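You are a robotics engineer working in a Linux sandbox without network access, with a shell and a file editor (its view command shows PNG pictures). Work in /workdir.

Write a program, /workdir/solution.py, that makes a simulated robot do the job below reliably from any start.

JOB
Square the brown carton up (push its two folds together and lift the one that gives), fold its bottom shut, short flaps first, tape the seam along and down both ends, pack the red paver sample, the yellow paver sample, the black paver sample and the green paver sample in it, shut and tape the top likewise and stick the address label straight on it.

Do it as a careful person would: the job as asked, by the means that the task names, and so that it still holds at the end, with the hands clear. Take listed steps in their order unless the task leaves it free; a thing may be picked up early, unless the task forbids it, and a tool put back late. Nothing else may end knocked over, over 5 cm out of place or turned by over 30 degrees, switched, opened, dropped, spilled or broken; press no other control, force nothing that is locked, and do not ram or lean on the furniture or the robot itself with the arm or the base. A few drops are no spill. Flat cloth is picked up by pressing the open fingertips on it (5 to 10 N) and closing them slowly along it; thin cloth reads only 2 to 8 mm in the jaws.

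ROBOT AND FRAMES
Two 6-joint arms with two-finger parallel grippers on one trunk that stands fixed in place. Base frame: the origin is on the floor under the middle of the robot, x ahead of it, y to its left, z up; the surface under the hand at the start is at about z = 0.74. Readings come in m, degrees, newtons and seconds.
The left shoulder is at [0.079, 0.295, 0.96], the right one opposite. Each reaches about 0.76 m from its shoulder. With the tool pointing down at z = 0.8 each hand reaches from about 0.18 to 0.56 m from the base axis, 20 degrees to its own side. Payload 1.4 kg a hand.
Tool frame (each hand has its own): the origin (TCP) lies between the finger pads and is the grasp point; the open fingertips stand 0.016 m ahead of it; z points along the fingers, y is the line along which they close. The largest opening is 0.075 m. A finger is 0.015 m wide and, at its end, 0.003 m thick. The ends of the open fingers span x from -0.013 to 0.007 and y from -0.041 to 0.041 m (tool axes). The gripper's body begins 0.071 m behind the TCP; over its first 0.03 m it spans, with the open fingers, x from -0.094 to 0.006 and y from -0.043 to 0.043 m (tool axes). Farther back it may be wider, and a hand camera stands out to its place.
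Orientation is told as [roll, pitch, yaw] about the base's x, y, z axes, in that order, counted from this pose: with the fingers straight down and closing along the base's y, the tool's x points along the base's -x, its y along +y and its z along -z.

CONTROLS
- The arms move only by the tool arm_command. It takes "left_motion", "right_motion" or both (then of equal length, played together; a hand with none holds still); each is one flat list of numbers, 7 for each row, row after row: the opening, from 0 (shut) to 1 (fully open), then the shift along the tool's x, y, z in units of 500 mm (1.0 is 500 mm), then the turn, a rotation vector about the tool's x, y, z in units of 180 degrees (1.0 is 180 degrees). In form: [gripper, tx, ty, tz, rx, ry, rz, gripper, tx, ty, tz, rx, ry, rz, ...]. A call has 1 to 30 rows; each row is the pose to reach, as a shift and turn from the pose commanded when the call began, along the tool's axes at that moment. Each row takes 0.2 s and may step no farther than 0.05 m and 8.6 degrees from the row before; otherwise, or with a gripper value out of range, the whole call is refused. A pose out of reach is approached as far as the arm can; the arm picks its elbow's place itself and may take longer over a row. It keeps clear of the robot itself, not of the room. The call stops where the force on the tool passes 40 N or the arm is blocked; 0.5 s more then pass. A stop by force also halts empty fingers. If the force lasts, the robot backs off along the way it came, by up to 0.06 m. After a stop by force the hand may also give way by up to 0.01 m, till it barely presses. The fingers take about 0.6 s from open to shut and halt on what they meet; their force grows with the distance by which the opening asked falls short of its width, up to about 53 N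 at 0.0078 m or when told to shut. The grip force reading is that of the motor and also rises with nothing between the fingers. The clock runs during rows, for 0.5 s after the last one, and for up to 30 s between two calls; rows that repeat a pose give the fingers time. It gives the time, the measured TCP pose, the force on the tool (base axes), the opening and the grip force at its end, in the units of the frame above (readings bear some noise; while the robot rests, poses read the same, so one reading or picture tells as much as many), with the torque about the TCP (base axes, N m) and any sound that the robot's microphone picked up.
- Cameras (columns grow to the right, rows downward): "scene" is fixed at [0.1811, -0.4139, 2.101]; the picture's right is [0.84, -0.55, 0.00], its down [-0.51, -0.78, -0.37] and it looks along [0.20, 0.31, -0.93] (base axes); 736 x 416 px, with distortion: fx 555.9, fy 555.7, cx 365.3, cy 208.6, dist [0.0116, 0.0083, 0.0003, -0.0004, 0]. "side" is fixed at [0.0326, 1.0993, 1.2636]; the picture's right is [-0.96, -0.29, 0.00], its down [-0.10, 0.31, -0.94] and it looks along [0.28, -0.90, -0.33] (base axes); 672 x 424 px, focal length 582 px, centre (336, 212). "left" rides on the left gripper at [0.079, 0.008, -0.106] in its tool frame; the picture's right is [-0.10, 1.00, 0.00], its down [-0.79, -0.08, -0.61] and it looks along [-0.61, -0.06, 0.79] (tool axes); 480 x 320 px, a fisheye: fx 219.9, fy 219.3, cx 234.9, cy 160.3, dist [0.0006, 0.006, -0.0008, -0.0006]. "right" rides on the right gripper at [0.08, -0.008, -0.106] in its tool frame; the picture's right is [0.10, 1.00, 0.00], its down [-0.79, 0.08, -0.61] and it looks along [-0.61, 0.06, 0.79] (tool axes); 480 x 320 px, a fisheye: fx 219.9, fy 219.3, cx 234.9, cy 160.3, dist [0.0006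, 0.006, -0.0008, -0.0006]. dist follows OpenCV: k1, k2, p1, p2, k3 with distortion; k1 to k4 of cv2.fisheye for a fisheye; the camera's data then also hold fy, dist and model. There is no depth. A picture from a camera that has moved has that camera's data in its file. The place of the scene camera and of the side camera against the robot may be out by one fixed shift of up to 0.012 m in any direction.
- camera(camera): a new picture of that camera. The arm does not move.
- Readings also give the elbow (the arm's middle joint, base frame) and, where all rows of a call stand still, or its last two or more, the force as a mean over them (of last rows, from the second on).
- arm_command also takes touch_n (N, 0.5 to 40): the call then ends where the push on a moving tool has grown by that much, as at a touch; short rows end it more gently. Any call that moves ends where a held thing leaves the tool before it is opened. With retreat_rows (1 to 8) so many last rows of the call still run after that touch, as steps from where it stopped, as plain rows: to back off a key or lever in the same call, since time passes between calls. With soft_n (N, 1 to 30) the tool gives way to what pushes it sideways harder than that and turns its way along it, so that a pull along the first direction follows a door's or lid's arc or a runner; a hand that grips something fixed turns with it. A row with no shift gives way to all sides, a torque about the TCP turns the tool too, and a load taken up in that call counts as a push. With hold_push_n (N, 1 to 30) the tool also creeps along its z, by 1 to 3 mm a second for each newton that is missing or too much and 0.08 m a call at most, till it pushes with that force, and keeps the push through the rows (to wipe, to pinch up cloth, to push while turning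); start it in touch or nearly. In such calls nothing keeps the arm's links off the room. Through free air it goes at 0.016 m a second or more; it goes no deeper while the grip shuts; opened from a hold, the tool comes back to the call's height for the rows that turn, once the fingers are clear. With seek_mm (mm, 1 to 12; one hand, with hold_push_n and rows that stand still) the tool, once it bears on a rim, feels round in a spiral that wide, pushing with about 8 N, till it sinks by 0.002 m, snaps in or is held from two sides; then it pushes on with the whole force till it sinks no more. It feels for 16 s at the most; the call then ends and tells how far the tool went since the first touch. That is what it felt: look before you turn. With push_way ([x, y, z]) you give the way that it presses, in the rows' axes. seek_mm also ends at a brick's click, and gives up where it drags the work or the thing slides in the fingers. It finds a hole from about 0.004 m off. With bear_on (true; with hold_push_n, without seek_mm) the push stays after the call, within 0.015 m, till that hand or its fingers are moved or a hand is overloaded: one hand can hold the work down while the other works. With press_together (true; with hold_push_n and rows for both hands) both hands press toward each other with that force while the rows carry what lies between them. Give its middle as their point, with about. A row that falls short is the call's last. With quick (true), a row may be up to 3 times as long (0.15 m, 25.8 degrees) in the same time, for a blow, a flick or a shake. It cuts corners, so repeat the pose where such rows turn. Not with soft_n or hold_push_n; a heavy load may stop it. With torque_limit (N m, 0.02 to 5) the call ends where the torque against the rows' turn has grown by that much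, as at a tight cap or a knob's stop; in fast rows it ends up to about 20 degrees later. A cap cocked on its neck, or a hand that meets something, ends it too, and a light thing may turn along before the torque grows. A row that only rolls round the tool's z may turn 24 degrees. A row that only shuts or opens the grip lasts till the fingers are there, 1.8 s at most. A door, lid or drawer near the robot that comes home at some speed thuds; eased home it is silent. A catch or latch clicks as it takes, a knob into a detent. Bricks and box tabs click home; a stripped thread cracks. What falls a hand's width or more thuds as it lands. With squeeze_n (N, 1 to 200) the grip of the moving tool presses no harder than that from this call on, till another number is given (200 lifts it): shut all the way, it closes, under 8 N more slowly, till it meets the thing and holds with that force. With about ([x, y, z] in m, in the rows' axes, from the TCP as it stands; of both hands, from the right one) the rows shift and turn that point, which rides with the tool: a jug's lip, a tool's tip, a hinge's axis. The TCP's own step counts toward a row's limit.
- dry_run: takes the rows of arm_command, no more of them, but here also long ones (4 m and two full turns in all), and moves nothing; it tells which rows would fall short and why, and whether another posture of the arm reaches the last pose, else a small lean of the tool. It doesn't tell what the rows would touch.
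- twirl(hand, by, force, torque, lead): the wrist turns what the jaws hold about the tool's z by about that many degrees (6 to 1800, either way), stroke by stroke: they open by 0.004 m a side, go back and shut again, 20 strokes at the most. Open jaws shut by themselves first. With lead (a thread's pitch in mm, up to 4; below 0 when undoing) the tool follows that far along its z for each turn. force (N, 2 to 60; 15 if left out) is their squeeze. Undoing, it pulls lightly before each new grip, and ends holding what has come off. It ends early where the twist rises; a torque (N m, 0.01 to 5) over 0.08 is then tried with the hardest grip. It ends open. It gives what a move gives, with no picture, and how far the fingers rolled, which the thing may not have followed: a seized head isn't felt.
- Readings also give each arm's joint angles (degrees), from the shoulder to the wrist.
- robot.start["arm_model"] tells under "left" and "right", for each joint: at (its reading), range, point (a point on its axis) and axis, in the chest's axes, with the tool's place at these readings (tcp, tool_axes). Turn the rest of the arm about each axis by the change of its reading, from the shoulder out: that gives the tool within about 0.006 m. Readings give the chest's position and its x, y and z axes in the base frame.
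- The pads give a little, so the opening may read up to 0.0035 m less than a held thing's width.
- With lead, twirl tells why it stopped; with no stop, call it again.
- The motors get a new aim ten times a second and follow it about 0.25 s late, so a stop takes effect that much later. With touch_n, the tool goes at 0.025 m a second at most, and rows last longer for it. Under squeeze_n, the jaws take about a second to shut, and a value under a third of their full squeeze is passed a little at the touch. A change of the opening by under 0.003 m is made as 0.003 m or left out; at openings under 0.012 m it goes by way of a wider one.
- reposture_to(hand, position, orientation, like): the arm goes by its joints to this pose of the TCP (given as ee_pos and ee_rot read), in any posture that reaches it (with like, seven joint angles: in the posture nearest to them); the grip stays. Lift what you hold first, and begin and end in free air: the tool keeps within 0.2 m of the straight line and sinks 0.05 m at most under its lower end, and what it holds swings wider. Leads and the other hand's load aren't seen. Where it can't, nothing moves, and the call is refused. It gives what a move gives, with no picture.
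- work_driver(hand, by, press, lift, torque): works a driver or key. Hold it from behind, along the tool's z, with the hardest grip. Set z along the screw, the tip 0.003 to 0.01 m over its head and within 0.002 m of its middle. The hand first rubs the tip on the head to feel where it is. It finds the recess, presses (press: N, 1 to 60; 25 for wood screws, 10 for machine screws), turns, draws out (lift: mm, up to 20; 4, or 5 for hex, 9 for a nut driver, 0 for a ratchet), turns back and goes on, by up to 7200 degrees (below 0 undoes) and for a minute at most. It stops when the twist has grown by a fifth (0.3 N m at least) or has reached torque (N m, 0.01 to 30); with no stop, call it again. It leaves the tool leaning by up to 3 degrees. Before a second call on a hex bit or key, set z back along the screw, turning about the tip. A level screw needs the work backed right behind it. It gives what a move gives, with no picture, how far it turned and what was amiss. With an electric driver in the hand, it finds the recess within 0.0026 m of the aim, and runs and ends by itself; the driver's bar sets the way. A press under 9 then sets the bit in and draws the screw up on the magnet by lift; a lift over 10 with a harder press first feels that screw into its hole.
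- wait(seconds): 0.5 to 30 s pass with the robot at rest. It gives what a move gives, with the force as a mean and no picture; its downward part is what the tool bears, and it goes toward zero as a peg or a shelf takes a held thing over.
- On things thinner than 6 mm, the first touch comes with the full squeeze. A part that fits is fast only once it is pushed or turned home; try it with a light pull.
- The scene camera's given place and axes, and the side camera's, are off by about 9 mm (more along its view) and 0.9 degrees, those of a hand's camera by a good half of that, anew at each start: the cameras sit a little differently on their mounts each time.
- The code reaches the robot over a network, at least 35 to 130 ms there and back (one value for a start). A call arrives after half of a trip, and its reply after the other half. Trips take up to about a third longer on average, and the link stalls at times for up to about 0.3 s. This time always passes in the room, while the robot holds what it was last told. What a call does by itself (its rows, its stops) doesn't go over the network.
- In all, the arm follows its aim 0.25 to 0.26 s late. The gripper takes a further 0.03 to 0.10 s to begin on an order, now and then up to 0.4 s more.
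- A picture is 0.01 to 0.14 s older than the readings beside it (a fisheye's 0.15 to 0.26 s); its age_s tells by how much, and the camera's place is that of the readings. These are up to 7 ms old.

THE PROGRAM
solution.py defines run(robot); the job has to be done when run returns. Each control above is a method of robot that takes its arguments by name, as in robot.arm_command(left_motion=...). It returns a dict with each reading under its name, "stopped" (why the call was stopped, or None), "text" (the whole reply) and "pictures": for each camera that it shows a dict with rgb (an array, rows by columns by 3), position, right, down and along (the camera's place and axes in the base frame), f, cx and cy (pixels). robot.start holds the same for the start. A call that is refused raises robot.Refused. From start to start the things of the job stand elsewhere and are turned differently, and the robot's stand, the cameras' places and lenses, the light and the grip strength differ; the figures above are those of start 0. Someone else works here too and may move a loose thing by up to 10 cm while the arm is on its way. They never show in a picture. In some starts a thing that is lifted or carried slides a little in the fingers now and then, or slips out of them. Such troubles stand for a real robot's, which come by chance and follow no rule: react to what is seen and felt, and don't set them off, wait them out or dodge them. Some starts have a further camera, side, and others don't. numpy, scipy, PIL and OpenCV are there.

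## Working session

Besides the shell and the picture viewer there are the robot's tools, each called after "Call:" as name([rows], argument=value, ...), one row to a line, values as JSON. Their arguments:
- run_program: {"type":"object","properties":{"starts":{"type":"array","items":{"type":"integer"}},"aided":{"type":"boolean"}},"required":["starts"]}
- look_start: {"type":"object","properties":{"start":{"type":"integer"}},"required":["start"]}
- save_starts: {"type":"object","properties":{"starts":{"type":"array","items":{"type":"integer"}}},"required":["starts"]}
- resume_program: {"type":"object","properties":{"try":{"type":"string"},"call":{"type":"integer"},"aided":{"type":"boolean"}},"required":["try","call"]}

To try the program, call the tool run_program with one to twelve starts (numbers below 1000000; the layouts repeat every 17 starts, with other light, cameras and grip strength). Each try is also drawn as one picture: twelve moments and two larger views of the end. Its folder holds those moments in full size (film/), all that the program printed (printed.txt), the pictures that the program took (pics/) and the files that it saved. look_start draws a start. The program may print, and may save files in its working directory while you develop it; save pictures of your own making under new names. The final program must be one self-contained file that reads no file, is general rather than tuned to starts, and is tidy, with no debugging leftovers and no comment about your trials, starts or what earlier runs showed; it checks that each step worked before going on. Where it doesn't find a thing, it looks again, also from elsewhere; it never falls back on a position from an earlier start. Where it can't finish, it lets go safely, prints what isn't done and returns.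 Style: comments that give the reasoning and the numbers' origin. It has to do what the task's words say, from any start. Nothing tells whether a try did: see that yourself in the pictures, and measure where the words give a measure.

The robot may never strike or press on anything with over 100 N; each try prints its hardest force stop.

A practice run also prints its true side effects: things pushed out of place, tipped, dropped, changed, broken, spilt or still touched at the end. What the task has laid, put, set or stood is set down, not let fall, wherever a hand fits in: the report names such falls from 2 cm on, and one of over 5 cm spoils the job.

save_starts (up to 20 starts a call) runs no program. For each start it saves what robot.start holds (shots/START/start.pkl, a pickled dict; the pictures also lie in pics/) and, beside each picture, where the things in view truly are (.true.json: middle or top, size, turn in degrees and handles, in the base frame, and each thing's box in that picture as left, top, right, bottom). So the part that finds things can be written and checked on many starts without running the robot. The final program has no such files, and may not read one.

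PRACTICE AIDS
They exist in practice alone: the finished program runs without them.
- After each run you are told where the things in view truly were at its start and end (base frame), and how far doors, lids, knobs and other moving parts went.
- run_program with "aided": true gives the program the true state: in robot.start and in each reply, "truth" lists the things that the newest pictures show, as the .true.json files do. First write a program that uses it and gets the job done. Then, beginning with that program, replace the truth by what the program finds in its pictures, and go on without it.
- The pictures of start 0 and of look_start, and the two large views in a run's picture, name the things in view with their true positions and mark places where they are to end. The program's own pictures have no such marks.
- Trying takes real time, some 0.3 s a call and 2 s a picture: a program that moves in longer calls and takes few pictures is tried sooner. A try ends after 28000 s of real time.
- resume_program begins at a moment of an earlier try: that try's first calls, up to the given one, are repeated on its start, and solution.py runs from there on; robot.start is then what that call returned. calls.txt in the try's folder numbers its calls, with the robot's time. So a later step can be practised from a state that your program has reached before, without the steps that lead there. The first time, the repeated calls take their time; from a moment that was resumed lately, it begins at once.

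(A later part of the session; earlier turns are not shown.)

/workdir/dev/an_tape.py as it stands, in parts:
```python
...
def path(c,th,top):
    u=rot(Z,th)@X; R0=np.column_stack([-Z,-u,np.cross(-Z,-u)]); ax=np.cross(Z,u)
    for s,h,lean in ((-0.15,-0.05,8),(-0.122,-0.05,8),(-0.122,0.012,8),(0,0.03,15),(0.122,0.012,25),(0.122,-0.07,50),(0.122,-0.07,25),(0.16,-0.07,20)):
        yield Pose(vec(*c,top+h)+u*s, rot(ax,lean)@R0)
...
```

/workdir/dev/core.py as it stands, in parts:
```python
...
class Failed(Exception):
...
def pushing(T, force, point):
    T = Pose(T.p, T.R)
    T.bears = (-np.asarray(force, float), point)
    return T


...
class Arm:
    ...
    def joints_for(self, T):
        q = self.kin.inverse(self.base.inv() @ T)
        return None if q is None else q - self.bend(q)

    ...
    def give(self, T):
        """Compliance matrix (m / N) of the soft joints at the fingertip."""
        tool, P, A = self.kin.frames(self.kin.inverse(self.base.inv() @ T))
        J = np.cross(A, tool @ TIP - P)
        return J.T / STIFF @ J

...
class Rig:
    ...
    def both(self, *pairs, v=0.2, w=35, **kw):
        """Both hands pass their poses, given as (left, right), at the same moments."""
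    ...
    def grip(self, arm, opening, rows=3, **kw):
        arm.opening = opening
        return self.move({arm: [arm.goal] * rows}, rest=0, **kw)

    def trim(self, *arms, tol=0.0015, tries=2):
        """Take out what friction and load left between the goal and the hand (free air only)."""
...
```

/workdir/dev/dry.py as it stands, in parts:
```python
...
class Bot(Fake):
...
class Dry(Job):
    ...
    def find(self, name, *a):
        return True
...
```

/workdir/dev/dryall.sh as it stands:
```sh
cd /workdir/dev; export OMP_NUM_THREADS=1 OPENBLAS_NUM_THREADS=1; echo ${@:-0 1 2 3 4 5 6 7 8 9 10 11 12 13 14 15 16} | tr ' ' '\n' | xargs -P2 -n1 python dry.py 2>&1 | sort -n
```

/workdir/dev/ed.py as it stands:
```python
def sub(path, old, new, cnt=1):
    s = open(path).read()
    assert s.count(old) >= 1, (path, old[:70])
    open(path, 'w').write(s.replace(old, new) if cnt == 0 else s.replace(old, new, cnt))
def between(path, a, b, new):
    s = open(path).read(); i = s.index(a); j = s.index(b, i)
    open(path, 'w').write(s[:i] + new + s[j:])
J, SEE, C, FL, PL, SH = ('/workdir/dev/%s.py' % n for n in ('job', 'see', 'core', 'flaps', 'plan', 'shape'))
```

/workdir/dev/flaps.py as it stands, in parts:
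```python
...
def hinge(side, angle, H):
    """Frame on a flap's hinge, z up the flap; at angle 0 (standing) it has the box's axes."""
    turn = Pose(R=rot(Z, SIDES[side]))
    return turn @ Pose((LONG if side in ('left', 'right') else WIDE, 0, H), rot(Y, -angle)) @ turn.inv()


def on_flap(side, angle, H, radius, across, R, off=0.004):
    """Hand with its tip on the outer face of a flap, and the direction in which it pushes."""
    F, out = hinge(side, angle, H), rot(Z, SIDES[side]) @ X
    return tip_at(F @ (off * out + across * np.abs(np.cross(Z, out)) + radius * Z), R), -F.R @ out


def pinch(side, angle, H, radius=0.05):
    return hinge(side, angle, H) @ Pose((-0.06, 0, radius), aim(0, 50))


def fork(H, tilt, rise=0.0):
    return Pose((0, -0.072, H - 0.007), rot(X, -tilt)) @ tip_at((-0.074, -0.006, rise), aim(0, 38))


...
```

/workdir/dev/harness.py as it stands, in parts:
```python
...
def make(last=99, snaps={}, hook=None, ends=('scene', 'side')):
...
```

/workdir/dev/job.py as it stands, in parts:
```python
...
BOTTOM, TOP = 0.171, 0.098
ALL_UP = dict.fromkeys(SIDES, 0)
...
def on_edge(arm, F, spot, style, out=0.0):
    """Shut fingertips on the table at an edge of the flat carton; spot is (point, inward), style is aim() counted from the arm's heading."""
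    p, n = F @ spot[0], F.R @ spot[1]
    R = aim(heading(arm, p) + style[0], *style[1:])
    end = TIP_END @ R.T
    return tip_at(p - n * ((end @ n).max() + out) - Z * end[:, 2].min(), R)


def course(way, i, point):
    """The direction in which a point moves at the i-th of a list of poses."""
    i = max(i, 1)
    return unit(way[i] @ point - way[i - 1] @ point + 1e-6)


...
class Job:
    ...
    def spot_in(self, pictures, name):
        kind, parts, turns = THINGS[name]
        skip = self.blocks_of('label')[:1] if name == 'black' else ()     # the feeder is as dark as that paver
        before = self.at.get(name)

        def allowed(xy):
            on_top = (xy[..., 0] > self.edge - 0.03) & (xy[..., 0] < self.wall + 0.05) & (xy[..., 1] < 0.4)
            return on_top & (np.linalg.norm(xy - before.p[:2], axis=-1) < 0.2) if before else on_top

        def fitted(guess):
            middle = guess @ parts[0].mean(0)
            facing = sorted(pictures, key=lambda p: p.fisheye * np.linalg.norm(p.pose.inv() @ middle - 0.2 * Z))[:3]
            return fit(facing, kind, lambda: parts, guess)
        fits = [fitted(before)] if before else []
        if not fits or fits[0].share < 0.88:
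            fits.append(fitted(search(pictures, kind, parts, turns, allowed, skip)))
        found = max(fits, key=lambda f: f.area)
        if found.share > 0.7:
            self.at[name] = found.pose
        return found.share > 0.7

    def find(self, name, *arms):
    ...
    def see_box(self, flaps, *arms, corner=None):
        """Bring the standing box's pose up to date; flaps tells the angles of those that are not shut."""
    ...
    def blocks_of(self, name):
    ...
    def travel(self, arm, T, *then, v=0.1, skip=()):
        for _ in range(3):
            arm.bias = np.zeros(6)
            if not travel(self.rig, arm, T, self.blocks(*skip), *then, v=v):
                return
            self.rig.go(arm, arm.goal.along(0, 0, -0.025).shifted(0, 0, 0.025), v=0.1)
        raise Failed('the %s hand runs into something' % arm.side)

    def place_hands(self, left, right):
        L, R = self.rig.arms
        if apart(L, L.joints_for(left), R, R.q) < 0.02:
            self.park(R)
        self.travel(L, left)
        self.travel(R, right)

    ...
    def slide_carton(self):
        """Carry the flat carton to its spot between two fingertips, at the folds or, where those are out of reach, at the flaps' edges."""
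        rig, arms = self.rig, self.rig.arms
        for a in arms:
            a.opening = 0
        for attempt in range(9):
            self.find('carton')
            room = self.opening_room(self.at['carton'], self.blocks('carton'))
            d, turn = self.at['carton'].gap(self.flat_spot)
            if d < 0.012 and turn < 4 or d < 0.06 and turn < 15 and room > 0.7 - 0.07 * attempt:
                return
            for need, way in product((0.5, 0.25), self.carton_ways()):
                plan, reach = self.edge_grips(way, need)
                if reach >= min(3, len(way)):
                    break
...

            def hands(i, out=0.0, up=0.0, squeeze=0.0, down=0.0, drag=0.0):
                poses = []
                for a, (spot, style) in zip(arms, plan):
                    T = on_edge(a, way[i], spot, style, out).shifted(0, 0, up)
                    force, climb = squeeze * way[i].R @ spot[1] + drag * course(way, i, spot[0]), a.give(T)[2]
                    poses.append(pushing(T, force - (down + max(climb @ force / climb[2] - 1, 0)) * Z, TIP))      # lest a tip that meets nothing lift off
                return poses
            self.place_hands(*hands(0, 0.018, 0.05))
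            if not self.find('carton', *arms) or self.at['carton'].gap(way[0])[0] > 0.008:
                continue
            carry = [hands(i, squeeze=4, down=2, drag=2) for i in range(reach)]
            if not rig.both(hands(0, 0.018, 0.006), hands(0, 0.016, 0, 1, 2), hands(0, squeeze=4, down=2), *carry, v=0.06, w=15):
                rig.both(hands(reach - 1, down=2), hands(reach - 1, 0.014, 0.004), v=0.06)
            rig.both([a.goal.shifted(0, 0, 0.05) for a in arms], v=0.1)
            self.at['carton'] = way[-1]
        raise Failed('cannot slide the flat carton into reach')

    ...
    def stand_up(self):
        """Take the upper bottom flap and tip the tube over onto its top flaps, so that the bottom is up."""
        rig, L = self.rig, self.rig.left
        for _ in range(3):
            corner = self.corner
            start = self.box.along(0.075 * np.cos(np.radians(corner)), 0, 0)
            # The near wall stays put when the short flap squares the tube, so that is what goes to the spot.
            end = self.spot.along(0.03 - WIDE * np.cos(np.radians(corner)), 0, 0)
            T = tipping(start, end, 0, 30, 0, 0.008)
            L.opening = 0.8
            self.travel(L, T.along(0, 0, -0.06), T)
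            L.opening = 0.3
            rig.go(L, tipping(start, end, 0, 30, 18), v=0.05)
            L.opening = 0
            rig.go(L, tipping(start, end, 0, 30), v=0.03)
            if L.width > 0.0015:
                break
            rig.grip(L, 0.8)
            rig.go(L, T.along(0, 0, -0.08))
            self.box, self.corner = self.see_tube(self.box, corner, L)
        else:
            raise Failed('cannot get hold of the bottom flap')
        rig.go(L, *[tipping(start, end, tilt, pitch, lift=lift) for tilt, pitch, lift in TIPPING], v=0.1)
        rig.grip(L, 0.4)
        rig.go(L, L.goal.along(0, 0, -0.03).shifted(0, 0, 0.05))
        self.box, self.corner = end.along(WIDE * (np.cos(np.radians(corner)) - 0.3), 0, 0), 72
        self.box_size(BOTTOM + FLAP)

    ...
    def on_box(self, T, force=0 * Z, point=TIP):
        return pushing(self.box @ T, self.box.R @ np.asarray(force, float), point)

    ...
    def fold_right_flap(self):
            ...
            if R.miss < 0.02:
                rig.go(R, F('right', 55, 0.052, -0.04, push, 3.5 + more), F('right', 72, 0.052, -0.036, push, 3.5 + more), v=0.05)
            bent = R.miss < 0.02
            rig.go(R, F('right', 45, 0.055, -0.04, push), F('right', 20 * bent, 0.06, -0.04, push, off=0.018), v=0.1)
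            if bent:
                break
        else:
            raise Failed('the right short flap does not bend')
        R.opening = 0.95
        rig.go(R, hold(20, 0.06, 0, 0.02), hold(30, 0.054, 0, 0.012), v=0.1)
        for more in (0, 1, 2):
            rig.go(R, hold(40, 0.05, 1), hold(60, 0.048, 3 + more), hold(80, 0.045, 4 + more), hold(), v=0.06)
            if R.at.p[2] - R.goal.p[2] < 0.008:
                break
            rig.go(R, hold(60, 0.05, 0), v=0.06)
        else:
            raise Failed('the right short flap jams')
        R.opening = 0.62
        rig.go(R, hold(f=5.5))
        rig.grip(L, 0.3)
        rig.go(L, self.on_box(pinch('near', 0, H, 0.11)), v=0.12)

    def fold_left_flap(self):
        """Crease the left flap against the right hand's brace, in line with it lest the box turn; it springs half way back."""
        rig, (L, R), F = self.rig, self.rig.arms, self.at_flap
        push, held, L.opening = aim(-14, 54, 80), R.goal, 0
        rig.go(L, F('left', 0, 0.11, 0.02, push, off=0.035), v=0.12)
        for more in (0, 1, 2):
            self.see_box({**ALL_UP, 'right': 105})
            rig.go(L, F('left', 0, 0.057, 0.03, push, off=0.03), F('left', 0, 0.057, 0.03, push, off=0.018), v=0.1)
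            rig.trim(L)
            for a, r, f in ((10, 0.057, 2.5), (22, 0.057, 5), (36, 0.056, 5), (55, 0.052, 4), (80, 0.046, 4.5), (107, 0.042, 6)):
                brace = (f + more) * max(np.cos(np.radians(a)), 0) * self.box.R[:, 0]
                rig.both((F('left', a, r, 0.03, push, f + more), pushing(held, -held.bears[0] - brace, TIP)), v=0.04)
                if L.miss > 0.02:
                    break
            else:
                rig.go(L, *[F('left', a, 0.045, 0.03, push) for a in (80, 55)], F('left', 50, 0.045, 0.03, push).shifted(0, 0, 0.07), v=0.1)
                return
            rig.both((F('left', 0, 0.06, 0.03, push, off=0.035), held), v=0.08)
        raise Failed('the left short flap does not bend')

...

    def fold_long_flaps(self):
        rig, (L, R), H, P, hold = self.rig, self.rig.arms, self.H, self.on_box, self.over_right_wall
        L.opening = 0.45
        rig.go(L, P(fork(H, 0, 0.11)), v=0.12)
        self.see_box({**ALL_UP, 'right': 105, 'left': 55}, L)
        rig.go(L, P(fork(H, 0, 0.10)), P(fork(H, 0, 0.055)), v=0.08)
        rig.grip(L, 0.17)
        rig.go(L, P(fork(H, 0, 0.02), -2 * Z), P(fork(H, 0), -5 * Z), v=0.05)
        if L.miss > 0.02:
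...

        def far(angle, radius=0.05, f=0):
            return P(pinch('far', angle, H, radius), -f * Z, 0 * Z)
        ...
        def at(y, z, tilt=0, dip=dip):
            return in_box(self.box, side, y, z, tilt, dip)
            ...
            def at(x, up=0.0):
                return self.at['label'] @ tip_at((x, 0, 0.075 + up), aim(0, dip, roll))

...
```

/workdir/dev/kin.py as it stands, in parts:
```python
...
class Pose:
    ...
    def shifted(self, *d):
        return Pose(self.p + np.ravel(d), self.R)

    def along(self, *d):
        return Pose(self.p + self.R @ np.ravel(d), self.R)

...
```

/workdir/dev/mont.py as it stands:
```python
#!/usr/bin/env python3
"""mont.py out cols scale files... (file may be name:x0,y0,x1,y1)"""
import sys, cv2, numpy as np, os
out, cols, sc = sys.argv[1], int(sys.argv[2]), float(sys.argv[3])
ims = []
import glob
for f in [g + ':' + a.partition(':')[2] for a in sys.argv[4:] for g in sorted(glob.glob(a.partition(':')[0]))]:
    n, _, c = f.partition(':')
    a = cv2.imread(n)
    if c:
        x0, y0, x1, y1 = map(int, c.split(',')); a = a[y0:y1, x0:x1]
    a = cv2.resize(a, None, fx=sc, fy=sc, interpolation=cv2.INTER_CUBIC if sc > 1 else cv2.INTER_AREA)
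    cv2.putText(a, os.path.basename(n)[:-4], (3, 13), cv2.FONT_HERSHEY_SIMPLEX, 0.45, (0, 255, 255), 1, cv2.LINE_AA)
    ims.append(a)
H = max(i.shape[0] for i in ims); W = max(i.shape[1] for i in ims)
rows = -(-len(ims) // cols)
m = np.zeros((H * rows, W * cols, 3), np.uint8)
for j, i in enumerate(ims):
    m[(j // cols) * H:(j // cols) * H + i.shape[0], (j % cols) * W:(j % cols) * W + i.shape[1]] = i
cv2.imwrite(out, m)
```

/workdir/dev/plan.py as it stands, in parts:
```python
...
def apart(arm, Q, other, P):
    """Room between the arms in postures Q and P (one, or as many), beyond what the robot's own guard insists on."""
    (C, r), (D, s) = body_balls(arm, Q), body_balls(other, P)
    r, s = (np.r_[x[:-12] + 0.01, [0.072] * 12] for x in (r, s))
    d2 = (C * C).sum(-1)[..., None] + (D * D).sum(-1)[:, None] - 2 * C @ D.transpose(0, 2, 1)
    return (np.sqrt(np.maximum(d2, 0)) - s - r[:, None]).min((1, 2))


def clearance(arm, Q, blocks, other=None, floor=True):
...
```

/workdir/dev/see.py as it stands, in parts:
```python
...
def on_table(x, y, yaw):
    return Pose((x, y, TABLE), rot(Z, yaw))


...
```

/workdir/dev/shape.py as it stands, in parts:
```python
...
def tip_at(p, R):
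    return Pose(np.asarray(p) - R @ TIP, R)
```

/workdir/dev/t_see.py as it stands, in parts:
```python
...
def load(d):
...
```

```bash
cd /workdir; python dev/show.py 077_start83 "STEP 1" 70 | cut -c1-150 | tail -42; python dev/show.py 077_start81 "STEP 0" 20 | cut -c1-150;  python dev/show.py 077_start84 "STEP 5" 40 | cut -c1-170 | tail -9
```

```text
/workdir/runs/077_start83
[33|66] === STEP 1 make room
[35|74] take:271 l e[-2 -2 2] F[-2 0 1] w68.0
[37|74] SEE black True (0.428 0.016 97) err[1, 12]), -2, 'tilt', 0) share 0.93
[38|75] take:275 l e[0 0 1] F[0 0 0] w68.0
[39|77] take:278 l e[1 1 2] F[-3 2 1] w68.0
[40|78] take:280 l e[2 1 2] F[-1 0 1] w68.0
[41|80] take:280 l e[0 1 2] F[-2 1 1] w68.0
[42|81] take:281 l e[0 1 2] F[-3 2 1] w44.6
[43|83] take:286 l e[1 0 -5] F[1 0 -3] w44.6
[44|94] put:303 l e[-1 0 -3] F[1 -2 -4] w44.6
[45|95] put:304 l e[-2 1 -3] F[-1 0 -5] w44.6
[46|97] put:304 l e[-3 1 -2] F[1 -2 -4] w44.6
[47|99] put:305 l e[1 -1 4] F[-4 1 3] w44.6
[48|100] put:306 l e[1 -1 3] F[-2 0 2] w63.7
[49|102] put:307 l e[1 0 0] F[-1 0 -1] w63.7
[51|102] SEE black True (0.387 0.284 36) err[0, 8]), 1, 'tilt', 0) share 0.87
[53|109] take:271 l e[-1 2 2] F[-2 1 1] w67.7
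[55|109] SEE green False (0.326 0.035 66) err[-1, 7]), 3, 'tilt', 0) share 0.64
[56|114] find:151 l e[-3 0 -1] F[-1 -1 -1] w67.7
[58|114] SEE green True (0.326 0.035 65) err[-1, 7]), 2, 'tilt', 0) share 0.76
[59|119] take:271 l e[1 0 2] F[-2 1 0] w67.7
[61|119] SEE green False (0.326 0.035 65) err[-1, 7]), 2, 'tilt', 0) share 0.64
[62|125] find:151 l e[-3 0 -1] F[0 0 0] w67.7
[64|125] SEE green True (0.326 0.035 63) err[-1, 7]), 0, 'tilt', 0) share 0.75
[65|130] take:271 l e[1 1 2] F[-2 1 0] w67.7
[67|130] SEE green False (0.326 0.035 63) err[-1, 7]), 0, 'tilt', 0) share 0.64
[68|135] find:151 l e[-3 -1 -1] F[-1 0 -1] w67.7
[70|135] SEE green True (0.325 0.035 64) err[-2, 7]), 1, 'tilt', 0) share 0.76
[71|141] take:271 l e[1 1 2] F[-3 1 0] w67.7
[73|141] SEE green False (0.325 0.035 64) err[-2, 7]), 1, 'tilt', 0) share 0.64
[74|146] find:151 l e[-2 0 -1] F[-1 0 -1] w67.7
[76|146] SEE green True (0.326 0.034 64) err[-1, 6]), 1, 'tilt', 0) share 0.76
[77|151] take:271 l e[1 0 2] F[0 0 2] w67.7
[79|151] SEE green False (0.326 0.034 64) err[-1, 6]), 1, 'tilt', 0) share 0.64
[80|156] find:151 l e[-3 0 -2] F[0 0 -1] w67.7
[82|156] SEE green True (0.325 0.035 66) err[-2, 7]), 3, 'tilt', 0) share 0.76
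[82|156] ile "/workdir/dev/job.py", line 416, in make_room |  
[86|156] end real 410
/workdir/runs/077_start81
[0|0] === STEP 0 look the table over
[32|46] SEE label True (0.601 0.127 -2) err[2, -5]), -1, 'tilt', 0) share 0.95
[32|46] SEE carton True (0.401 -0.088 -106) err[1, -4]), 1, 'tilt', 0) share 0.99
[32|46] SEE gun True (0.617 -0.511 17) err[-3, -2]), 0, 'tilt', 0) share 0.95
[32|46] SEE red True (0.512 -0.500 35) err[122, -611]), -9, 'tilt', 0) share 0.85
[32|46] SEE yellow True (0.289 0.254 25) err[4, -4]), 1, 'tilt', 0) share 0.94
[32|46] SEE black True (0.392 0.107 42) err[2, -4]), -2, 'tilt', 0) share 0.84
[32|46] SEE green True (0.395 0.264 144) err[3, -5]), -1, 'tilt', 0) share 0.93
[33|67] checkpoint 01 call 33 real 179
[33|67] === STEP 1 make room
[33|67] p() |  
[37|67] end real 195
[175|342] G:732 l e[-4 -4 -10] F[-1 -1 -3] w30.3 r e[0 1 -1] F[-2 -2 5]
[176|345] G:733 l e[0 2 -3] F[-2 0 -1] w30.3 r e[-2 -10 -15] F[-1 0 2]
[177|347] G:734 r e[0 -12 -9] F[0 -4 13]
[178|350] G:741 l e[-1 -1 3] F[-4 -3 -2] w52.4 r e[0 -12 -9] F[0 -3 13]
[180|350] FIT see_box:162 guess (.406 -.131 -55) got (.419 -.082 -57) [-19. 9.] share .97 true (.433 -.076 -56) ([.369, -.118, .863], -56.0
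[181|353] G:743 l e[-1 -1 -4] F[1 1 0] w52.4 r e[0 -12 -9] F[1 -3 12]
[182|354] G:744 l e[-2 7 -4] F[2 2 0] w2.7 r e[-8 -41 -44] F[-2 -3 0]
[183|359] G:747 l e[18 -8 61] F[-3 -5 18] w18.0 r e[-5 -46 -47] F[0 -4 1] | .451 -.098 -45 z879 lw90 rbf82 lbf83 fbf22 Kbf24 ftf9 Ktf5
[187|359] end real 931
```

```bash
cd /workdir; cat dev/replay.py | head -50; ls runs/077_start83/p05*; python dev/mont.py v/a.png 3 1.0 "runs/077_start83/p054*scene.png:150,60,630,380" "runs/077_start83/p055*left.png" "runs/077_start81/p004*scene.png:150,60,630,380"
```

```text
"""Offline replay of the sightings of earlier runs."""
import sys, glob, pickle, re, os; sys.path.insert(0, '/workdir/dev')
from job import *
np.set_printoptions(precision=2, suppress=True, linewidth=200)
class Run:
    def __init__(self, d):
        self.d = d; f = sorted(glob.glob(d + '/ck_[0-9]*.pkl')) + glob.glob(d + '/ck_crash.pkl')
        self.j = pickle.load(open(f[0], 'rb'))[1]
        self.trace = {int(l.split()[0]): l for l in open(d + '/trace.txt') if l[0].isdigit()}
        self.log = open(d + '/log.txt').read().split('\n')
    def readings(self, n):
        for k in sorted((k for k in self.trace if k <= n), reverse=True):
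            if 'left_ee_pos' in self.trace[k] and 'right_ee_pos' in self.trace[k]:
                return {a: eval(b) for a, b in re.findall(r'((?:left|right)_[a-z_ ]+): (\[.*?\]|[-\d.]+)', self.trace[k])}
    def picture(self, n):
        f = glob.glob(self.d + '/p%03d_*.pk' % n)
        if not f: return None
        data, truth = pickle.load(open(f[0], 'rb')); c = f[0][:-3].split('_')[-1]
        p = Picture(dict(data, rgb=cv2.imread(f[0][:-3] + '.png')[..., ::-1].copy())); j = self.j; r = self.readings(n)
        for a in j.rig.arms:
            a.read(r); a.opening = a.width / 0.075; a.carried = np.zeros((0, 4))
            if a.side == c: p.pose = a.at @ a.mount
        if c == 'scene': p.pose = j.rig.scene_pose
        if c == 'side': return None
        p.camera, p.truth, p.n = c, truth, n
        return prepare(p, j.green[c], j.balls())
    def sighting(self, n):
        """The pictures that end with call n."""
        if n == 32: return [self.picture(k) for k in (4, 7, 10, 13, 16, 19, 22, 25, 28, 31)]
        out = []
        while True:
            p = self.picture(n); out.insert(0, p); n -= 1
            if p.camera == 'scene': return out
    def sees(self, name):
        return [(int(l[1:].split('|')[0]), l) for l in self.log if ' SEE ' + name in l]
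def true(pictures, key):
    t = [t for p in pictures for t in p.truth or [] if t['name'] == key]
    return t and t[-1]
def true_gun(pictures):
    t = true(pictures, 'red tape gun')
    return t and on_table(*t['centre'][:2], t['yaw']).along(0.1415, -0.051, 0)
runs/077_start83/p050__scene.pk
runs/077_start83/p050__scene.png
runs/077_start83/p051__left.pk
runs/077_start83/p051__left.png
runs/077_start83/p052__scene.pk
runs/077_start83/p052__scene.png
runs/077_start83/p054__scene.pk
runs/077_start83/p054__scene.png
runs/077_start83/p055__left.pk
runs/077_start83/p055__left.png
runs/077_start83/p057__scene.pk
runs/077_start83/p057__scene.png
runs/077_start83/p058__left.pk
runs/077_start83/p058__left.png
```

View /workdir/v/a.png

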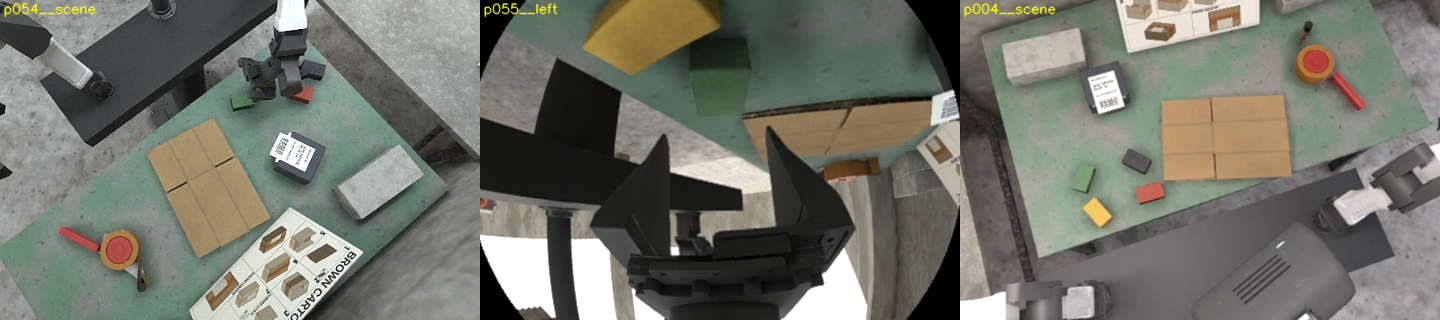

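```bash
cd /workdir/dev; cat > e1.py <<'EOF'
from ed import *
between(J, "            def hands(i, out=0.0", "        raise Failed('cannot slide the flat", """            def hands(i, out=0.0, up=0.0, squeeze=0.0, down=0.0, drag=0.0):
                return [pushing(on_edge(a, way[i], spot, style, out).shifted(0, 0, up), squeeze * way[i].R @ spot[1] - down * Z + drag * course(way, i, spot[0]), TIP)
                        for a, (spot, style) in zip(arms, plan)]
            self.place_hands(*hands(0, 0.018, 0.05))
            if not self.find('carton', *arms) or self.at['carton'].gap(way[0])[0] > 0.008:
                continue
            carry = [hands(i, squeeze=4, down=down, drag=2) for i in range(reach)]
            # Pressed on the table too hard, a fingertip digs in; too lightly, it rides over the carton's edge.
            if rig.both(hands(0, 0.018, 0.006), hands(0, 0.016, 0, 1, down), hands(0, squeeze=4, down=down), *carry, v=0.06, w=15):
                down -= 0.8
            else:
                down += 0.6 * (max(a.at.p[2] - a.goal.p[2] for a in arms) > 0.009)
                rig.both(hands(reach - 1, down=2), hands(reach - 1, 0.014, 0.004), v=0.06)
            rig.both([a.goal.shifted(0, 0, 0.05) for a in arms], v=0.1)
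            self.at['carton'] = way[-1]
""")
sub(J, """            a.opening = 0
        for attempt in range(9):""", """            a.opening = 0
        down = 2.0
        for attempt in range(10):""")
sub(J, """        skip = self.blocks_of('label')[:1] if name == 'black' else ()     # the feeder is as dark as that paver
""", """        double = {'black': 'label', 'red': 'gun'}.get(name)     # the feeder and the gun have the colours of two pavers
        skip = self.blocks_of(double) if double in self.at else ()
""")
sub(J, """        if found.share > 0.7:
            self.at[name] = found.pose
        return found.share > 0.7
""", """        sure = found.share > (0.55 if before and before.gap(found.pose)[0] < 0.015 else 0.7)      # glare may take the colour out of one face
        if sure:
            self.at[name] = found.pose
        return sure
""")
EOF
python e1.py; cat > d_near.py <<'EOF'
from dry import *
bot = Bot(pickle.load(open('/workdir/shots/9/start.pkl', 'rb'))); j = Dry(bot); L, R = j.rig.arms
def m(a, T):
    q = a.joints_for(T)
    if q is None: return 'none'
    r = np.minimum(q - a.kin.LOW, a.kin.HIGH - q); r[2] = min(r[2], q[2] - 22)
    return '%3d(j%d)' % (r.min(), r.argmin() + 1)
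R.opening = 0; L.opening = 0.4
for H in (BOTTOM, TOP):
 for x, y, yaw in ((0.405, -0.145, -55), (0.425, -0.12, -55), (0.43, -0.145, -50), (0.39, -0.12, -60)):
  B = on_table(x, y, yaw); print(H, x, y, yaw)
  for az, dip in ((112, 40), (112, 32), (120, 32), (105, 32), (120, 26)):
    Ts = [B @ on_flap('near', a, H, 0.054, 0.045, aim(az, dip))[0] for a in (55, 92)]
    n = -hinge('near', 55, H).R @ -Y
    print('  ', az, dip, [m(R, T) for T in Ts], 'nx %.2f' % (aim(az, dip)[:, 0] @ n), 'apart %.3f' % min(apart(R, R.joints_for(Ts[0]), L, L.joints_for(B @ f))[0] for f in (fork(H, 64, 0.008), fork(H, 54, 0.045), fork(H, 0, 0.1))), 'fix %.3f' % clearance(R, [R.joints_for(T) for T in Ts], [PLATFORM], floor=False).min(), (B.R.T @ R.give(Ts[0]) @ B.R * 1000)[1:, 1:].round(1).tolist())
EOF
python d_near.py; for s in 69 70 73 74 78; do grep "FIT" ../runs/077_start$s/log.txt | tail -4 | cut -c1-140; done
```

```text
0.171 0.405 -0.145 -55
   112 40 [' 48(j5)', ' 47(j3)'] nx 0.29 apart 0.076 fix 0.057 [[4.1, 3.2], [3.2, 4.5]]
   112 32 [' 41(j5)', ' 40(j3)'] nx 0.41 apart 0.079 fix 0.057 [[3.1, 3.0], [3.0, 4.8]]
   120 32 [' 35(j5)', ' 36(j5)'] nx 0.43 apart 0.088 fix 0.058 [[3.2, 2.6], [2.6, 4.4]]
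   105 32 [' 39(j3)', ' 35(j3)'] nx 0.40 apart 0.071 fix 0.057 [[3.1, 3.3], [3.3, 5.4]]
   120 26 [' 29(j5)', ' 30(j5)'] nx 0.52 apart 0.092 fix 0.058 [[2.6, 2.3], [2.3, 4.5]]
0.171 0.425 -0.12 -55
   112 40 [' 51(j5)', ' 51(j3)'] nx 0.29 apart 0.076 fix 0.058 [[4.3, 3.4], [3.4, 4.9]]
   112 32 [' 44(j5)', ' 43(j3)'] nx 0.41 apart 0.079 fix 0.058 [[3.3, 3.2], [3.2, 5.4]]
   120 32 [' 38(j5)', ' 38(j5)'] nx 0.43 apart 0.088 fix 0.057 [[3.4, 2.8], [2.8, 4.8]]
   105 32 [' 42(j3)', ' 39(j3)'] nx 0.40 apart 0.071 fix 0.057 [[3.3, 3.6], [3.6, 5.9]]
   120 26 [' 32(j5)', ' 33(j5)'] nx 0.52 apart 0.092 fix 0.057 [[2.8, 2.5], [2.5, 5.0]]
0.171 0.43 -0.145 -50
   112 40 [' 45(j5)', ' 46(j5)'] nx 0.29 apart 0.073 fix 0.057 [[3.9, 2.9], [2.9, 4.5]]
   112 32 [' 37(j5)', ' 38(j5)'] nx 0.41 apart 0.079 fix 0.057 [[3.0, 2.7], [2.7, 4.8]]
   120 32 [' 33(j5)', ' 33(j5)'] nx 0.43 apart 0.088 fix 0.057 [[3.2, 2.4], [2.4, 4.4]]
   105 32 [' 42(j5)', ' 43(j5)'] nx 0.40 apart 0.071 fix 0.058 [[3.0, 3.0], [3.0, 5.2]]
   120 26 [' 27(j5)', ' 27(j5)'] nx 0.52 apart 0.092 fix 0.057 [[2.6, 2.1], [2.1, 4.6]]
0.171 0.39 -0.12 -60
   112 40 [' 43(j3)', ' 40(j3)'] nx 0.29 apart 0.076 fix 0.057 [[4.4, 3.7], [3.7, 5.0]]
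   112 32 [' 35(j3)', ' 32(j3)'] nx 0.41 apart 0.079 fix 0.056 [[3.5, 3.6], [3.6, 5.5]]
   120 32 [' 40(j3)', ' 37(j3)'] nx 0.43 apart 0.088 fix 0.057 [[3.5, 3.1], [3.1, 4.9]]
   105 32 [' 32(j3)', ' 29(j3)'] nx 0.40 apart 0.071 fix 0.056 [[3.5, 3.9], [3.9, 6.1]]
   120 26 [' 35(j3)', ' 32(j3)'] nx 0.52 apart 0.092 fix 0.057 [[2.9, 2.8], [2.8, 5.0]]
0.098 0.405 -0.145 -55
   112 40 [' 39(j3)', ' 38(j3)'] nx 0.29 apart 0.075 fix 0.057 [[4.5, 3.6], [3.6, 4.2]]
   112 32 [' 33(j3)', ' 32(j3)'] nx 0.41 apart 0.078 fix 0.057 [[3.5, 3.3], [3.3, 4.5]]
   120 32 [' 35(j5)', ' 36(j5)'] nx 0.43 apart 0.088 fix 0.056 [[3.6, 2.9], [2.9, 4.1]]
   105 32 [' 28(j3)', ' 27(j3)'] nx 0.40 apart 0.070 fix 0.057 [[3.6, 3.7], [3.7, 5.0]]
   120 26 [' 29(j5)', ' 30(j5)'] nx 0.52 apart 0.091 fix 0.056 [[3.0, 2.6], [2.6, 4.2]]
0.098 0.425 -0.12 -55
   112 40 [' 43(j3)', ' 42(j3)'] nx 0.29 apart 0.076 fix 0.057 [[4.8, 3.8], [3.8, 4.6]]
   112 32 [' 37(j3)', ' 36(j3)'] nx 0.41 apart 0.078 fix 0.056 [[3.8, 3.6], [3.6, 5.0]]
   120 32 [' 38(j5)', ' 38(j5)'] nx 0.43 apart 0.088 fix 0.056 [[3.8, 3.2], [3.2, 4.5]]
   105 32 [' 32(j3)', ' 32(j3)'] nx 0.40 apart 0.070 fix 0.057 [[3.8, 4.0], [4.0, 5.5]]
   120 26 [' 32(j5)', ' 33(j5)'] nx 0.52 apart 0.091 fix 0.056 [[3.2, 2.8], [2.8, 4.6]]
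0.098 0.43 -0.145 -50
   112 40 [' 45(j5)', ' 46(j5)'] nx 0.29 apart 0.076 fix 0.056 [[4.3, 3.3], [3.3, 4.2]]
   112 32 [' 37(j5)', ' 38(j5)'] nx 0.41 apart 0.079 fix 0.056 [[3.4, 3.0], [3.0, 4.5]]
   120 32 [' 33(j5)', ' 33(j5)'] nx 0.43 apart 0.088 fix 0.055 [[3.5, 2.7], [2.7, 4.2]]
   105 32 [' 39(j3)', ' 38(j3)'] nx 0.40 apart 0.070 fix 0.056 [[3.4, 3.3], [3.3, 4.9]]
   120 26 [' 27(j5)', ' 27(j5)'] nx 0.52 apart 0.091 fix 0.055 [[2.9, 2.4], [2.4, 4.3]]
0.098 0.39 -0.12 -60
   112 40 [' 32(j3)', ' 30(j3)'] nx 0.29 apart 0.075 fix 0.057 [[5.0, 4.2], [4.2, 4.6]]
   112 32 [' 25(j3)', ' 24(j3)'] nx 0.41 apart 0.078 fix 0.057 [[4.1, 4.0], [4.0, 5.1]]
   120 32 [' 30(j3)', ' 29(j3)'] nx 0.43 apart 0.088 fix 0.057 [[4.1, 3.5], [3.5, 4.5]]
   105 32 [' 21(j3)', ' 20(j3)'] nx 0.40 apart 0.070 fix 0.057 [[4.1, 4.4], [4.4, 5.6]]
   120 26 [' 25(j3)', ' 25(j3)'] nx 0.52 apart 0.091 fix 0.057 [[3.4, 3.1], [3.1, 4.6]]
[167|306]   FIT see_tube:521 guess (0.424 -0.040 -44) got (0.448 -0.092 -71) [87.] share 1.00 true None ([0.442, -0.091, 0.742], -71.0, 0) w
[180|328]   FIT see_box:162 guess (0.409 -0.151 -55) got (0.416 -0.143 -52) [-6. 70.] share 0.98 true (0.412 -0.143 -53) ([0.339, -0.167, 0.
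[195|358]   FIT see_box:162 guess (0.404 -0.120 -52) got (0.407 -0.124 -53) [-7. 90.] share 0.96 true (0.402 -0.121 -53) ([0.339, -0.166, 0.
[210|380]   FIT see_box:162 guess (0.407 -0.124 -53) got (0.406 -0.125 -52) [-7. 90.] share 0.99 true (0.401 -0.121 -53) ([0.339, -0.166, 0.
[128|243]   FIT see_tube:521 guess (0.452 -0.116 -76) got (0.453 -0.127 -81) [82.] share 0.99 true (0.457 -0.135 -80) None wall 81.8 bw=98 l
[141|265]   FIT see_box:162 guess (0.409 -0.151 -55) got (0.413 -0.146 -55) [-4. 72.] share 0.98 true (0.415 -0.146 -54) ([0.342, -0.17, 0.8
[156|297]   FIT see_box:162 guess (0.402 -0.124 -55) got (0.402 -0.130 -56) [-5. 90.] share 0.98 true (0.405 -0.129 -55) ([0.341, -0.171, 0.
[171|319]   FIT see_box:162 guess (0.402 -0.130 -56) got (0.402 -0.131 -56) [-5. 90.] share 0.98 true (0.405 -0.130 -55) ([0.34, -0.171, 0.8
[129|234]   FIT see_tube:521 guess (0.448 -0.044 -78) got (0.450 -0.061 -79) [83.] share 0.99 true None None wall 82.2 bw=98 lw=82 lbf=0 Kbf
[143|258]   FIT see_box:162 guess (0.409 -0.151 -55) got (0.413 -0.148 -55) [-6. 71.] share 0.98 true (0.417 -0.153 -55) ([0.344, -0.177, 0.
[158|290]   FIT see_box:162 guess (0.403 -0.126 -55) got (0.403 -0.132 -56) [-5. 90.] share 0.98 true (0.407 -0.136 -55) ([0.342, -0.177, 0.
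[173|313]   FIT see_box:162 guess (0.403 -0.132 -56) got (0.403 -0.132 -55) [-5. 90.] share 0.99 true (0.406 -0.136 -55) ([0.342, -0.178, 0.
[165|310]   FIT see_tube:521 guess (0.472 -0.092 -84) got (0.474 -0.101 -84) [84.] share 0.99 true None ([0.475, -0.091, 0.742], -83.0, 0) w
[179|332]   FIT see_box:162 guess (0.424 -0.151 -55) got (0.428 -0.149 -54) [-4. 69.] share 0.96 true (0.429 -0.146 -54) ([0.356, -0.167, 0.
[196|368]   FIT see_box:162 guess (0.416 -0.124 -54) got (0.416 -0.130 -55) [-7. 90.] share 0.98 true (0.417 -0.124 -55) ([0.354, -0.167, 0.
[211|389]   FIT see_box:162 guess (0.416 -0.130 -55) got (0.418 -0.130 -55) [-5. 90.] share 0.99 true (0.417 -0.124 -55) ([0.354, -0.168, 0.
[115|215]   FIT see_tube:521 guess (0.432 -0.144 -71) got (0.441 -0.174 -73) [82.] share 0.99 true None ([0.435, -0.171, 0.742], -73.0, 0) w
[128|237]   FIT see_box:162 guess (0.409 -0.151 -55) got (0.416 -0.145 -55) [-5. 68.] share 0.97 true (0.411 -0.146 -55) ([0.337, -0.164, 0.
[143|268]   FIT see_box:162 guess (0.404 -0.119 -55) got (0.405 -0.120 -56) [-6. 90.] share 0.93 true (0.405 -0.121 -56) ([0.339, -0.162, 0.
[156|286]   FIT see_box:162 guess (0.405 -0.120 -56) got (0.407 -0.122 -55) [-5. 90.] share 0.99 true (0.404 -0.121 -56) ([0.338, -0.162, 0.
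```

```bash
cd /workdir/dev; cat > e1.py <<'EOF'
from ed import *
sub(J, "end = self.spot.along(0.03 - WIDE * np.cos(np.radians(corner)), 0, 0)", "end = self.spot.along(0.045 - WIDE * np.cos(np.radians(corner)), -0.008, 0)")
between(J, "        R.opening = 0.95\n        rig.go(R, hold(20, 0.06, 0, 0.02)", "    def fold_left_flap", """        R.opening = 0.95
        rig.go(R, hold(20, 0.06, 0, 0.02), hold(30, 0.054, 0, 0.012), v=0.1)
        self.press_right_flap(40)
        rig.grip(L, 0.3)
        rig.go(L, self.on_box(pinch('near', 0, H, 0.11)), v=0.12)

    def press_right_flap(self, start):
        rig, R, hold = self.rig, self.rig.right, self.over_right_wall
        for more in (0, 1, 2):
            rig.go(R, hold(start, 0.05, 1), hold(60, 0.048, 3 + more), hold(80, 0.045, 4 + more), hold(), v=0.06)
            if R.at.p[2] - R.goal.p[2] < 0.008:
                break
            rig.go(R, hold(60, 0.05, 0), v=0.06)
        else:
            raise Failed('the right short flap jams')
        R.opening = 0.62
        rig.go(R, hold(f=5.5))

""")
between(J, "    def fold_long_flaps(self):", "        def far(angle, radius=0.05, f=0):", '''    def fold_near_flap(self, rest):
        """The left hand straddles the near flap, which stands at the angle rest, and bends it over while its inner finger
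        holds the left short flap down; then the right hand takes over. True if the flap is down."""
        rig, (L, R), H, P, hold = self.rig, self.rig.arms, self.H, self.on_box, self.over_right_wall
        L.opening = 0.45 + rest / 200
        rig.go(L, P(fork(H, rest, 0.11)), v=0.12)
        self.see_box({**ALL_UP, 'near': rest, 'right': 105, 'left': 55 + rest}, L)
        rig.go(L, P(fork(H, rest, 0.10)), P(fork(H, rest, 0.055)), v=0.08)
        rig.grip(L, 0.17)
        rig.go(L, P(fork(H, rest, 0.02), -2 * Z), P(fork(H, rest), -5 * Z), v=0.05)
        if L.miss < 0.02:
            rig.go(L, P(fork(H, 25), -6 * Z), P(fork(H, 48), -7 * Z), w=15)
        if L.miss > 0.022:
            rig.go(L, P(fork(H, rest + 10, 0.01)), w=15)
            rig.grip(L, 0.45)
            rig.go(L, P(fork(H, rest + 10, 0.11)), v=0.08)
            return False

        def near(angle, f=0, off=0.004):
            """A flat hand meets the flap with the tip's rough corner. A push flatter than 0.4 : 1 would tip the box, a steeper one slip."""
            return P(on_flap('near', angle, H, 0.054, 0.045, aim(115, 33), off)[0], (0, min(0.15 + (90 - angle) / 110, 0.4) * f, -f))
        R.opening = 0.85
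        rig.go(R, hold(85, 0.045, 0), hold(85, 0.045, 0).shifted(0, 0, 0.03), P(tip_at((0.085, 0.02, H + 0.1), aim(115, 42, 6))), v=0.12)
        R.opening = 0
        rig.both((P(fork(H, 52, 0.002), -8 * Z), near(45).shifted(0, 0, 0.06)), (P(fork(H, 65, 0.008), -9 * Z), near(50, off=0.025)), v=0.12, w=15)
        rig.trim(R)
        rig.both((P(fork(H, 65, 0.008), -9 * Z), near(55)), (P(fork(H, 65, 0.009), -6 * Z), near(59, 5)), (P(fork(H, 63, 0.012), -2 * Z), near(62, 8)), v=0.04)
        # The least rub would drag the box. So the jaws open and go out toward the flap's edge, where there is room under it, before they leave.
        L.opening = 0.4
        out = fork(H, 62, 0.048).along(0, -0.003, 0)
        rig.both((P(fork(H, 62, 0.022).along(0, -0.005, 0)), near(62, 8.5)), (P(out), near(64, 9)), v=0.06)
        rig.both((P(out.along(0, 0, -0.06)), near(66, 9)), (P(fork(H, 45, 0.05).along(0, 0, -0.08)), near(68, 9)), v=0.1)
        if R.miss < 0.018:
            rig.go(R, near(80, 10), near(92, 13), v=0.04)
        return R.miss < 0.018

    def fold_long_flaps(self):
        rig, (L, R), H, P, hold = self.rig, self.rig.arms, self.H, self.on_box, self.over_right_wall
        for rest in (0, 20, 20):
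            if self.fold_near_flap(rest):
                break
            R.opening = 0.95 * (R.opening > 0)
            rig.go(R, Pose(R.goal.p, R.goal.R), R.goal.along(0, 0, -0.03).shifted(0, 0, 0.06), v=0.1)
            self.see_box({**ALL_UP, 'near': 20, 'right': 80, 'left': 80}, L, R)
            R.opening = 0.95
            self.travel(R, hold(40, 0.06, 0).shifted(0, 0, 0.06), hold(40, 0.055, 0, 0.012))
            self.press_right_flap(50)
        else:
            raise Failed('the near flap does not go down')

''')
EOF
python e1.py; bash dryall.sh 6 9 | cut -c1-330; cat > ../solution.py <<'EOF'
import sys; sys.path.insert(0, '/workdir/dev')
import harness
run = harness.make(last=6, snaps={'fold_near_flap': ('scene',), 'tape': ('scene',)}, ends=('scene', 'side'))
EOF
grep checkpoint ../runs/077_start70/log.txt ../runs/077_start69/log.txt
```

```text
6 (0.42 -0.14 -55) (0.47 -0.15 -80) (0.54 -0.54 40) t 673 cpu 20 puts 4 nudges 0 slides 3 tape:827fix=6 tape:831fix=5 
9 (0.41 -0.14 -55) (0.45 -0.09 -70) (0.42 -0.45 55) t 697 cpu 25 puts 5 nudges 0 slides 3 slide_carton:511l=9 slide_carton:515l=9 take:280fix=6 tape:825fix=8 tape:827fix=4 tape:831fix=4 
../runs/077_start70/log.txt:[33|66] checkpoint 01 call 33 real 162
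../runs/077_start70/log.txt:[97|170] checkpoint 02 call 97 real 375
../runs/077_start70/log.txt:[130|245] checkpoint 03 call 130 real 542
../runs/077_start70/log.txt:[138|263] checkpoint 04 call 138 real 584
../runs/077_start70/log.txt:[168|315] checkpoint 05 call 168 real 712
../runs/077_start70/log.txt:[185|344] checkpoint crash call 185 real 792
../runs/077_start69/log.txt:[33|66] checkpoint 01 call 33 real 173
../runs/077_start69/log.txt:[74|127] checkpoint 02 call 74 real 311
../runs/077_start69/log.txt:[169|308] checkpoint 03 call 169 real 727
../runs/077_start69/log.txt:[177|326] checkpoint 04 call 177 real 766
../runs/077_start69/log.txt:[207|376] checkpoint 05 call 207 real 899
../runs/077_start69/log.txt:[226|407] checkpoint crash call 226 real 978
```

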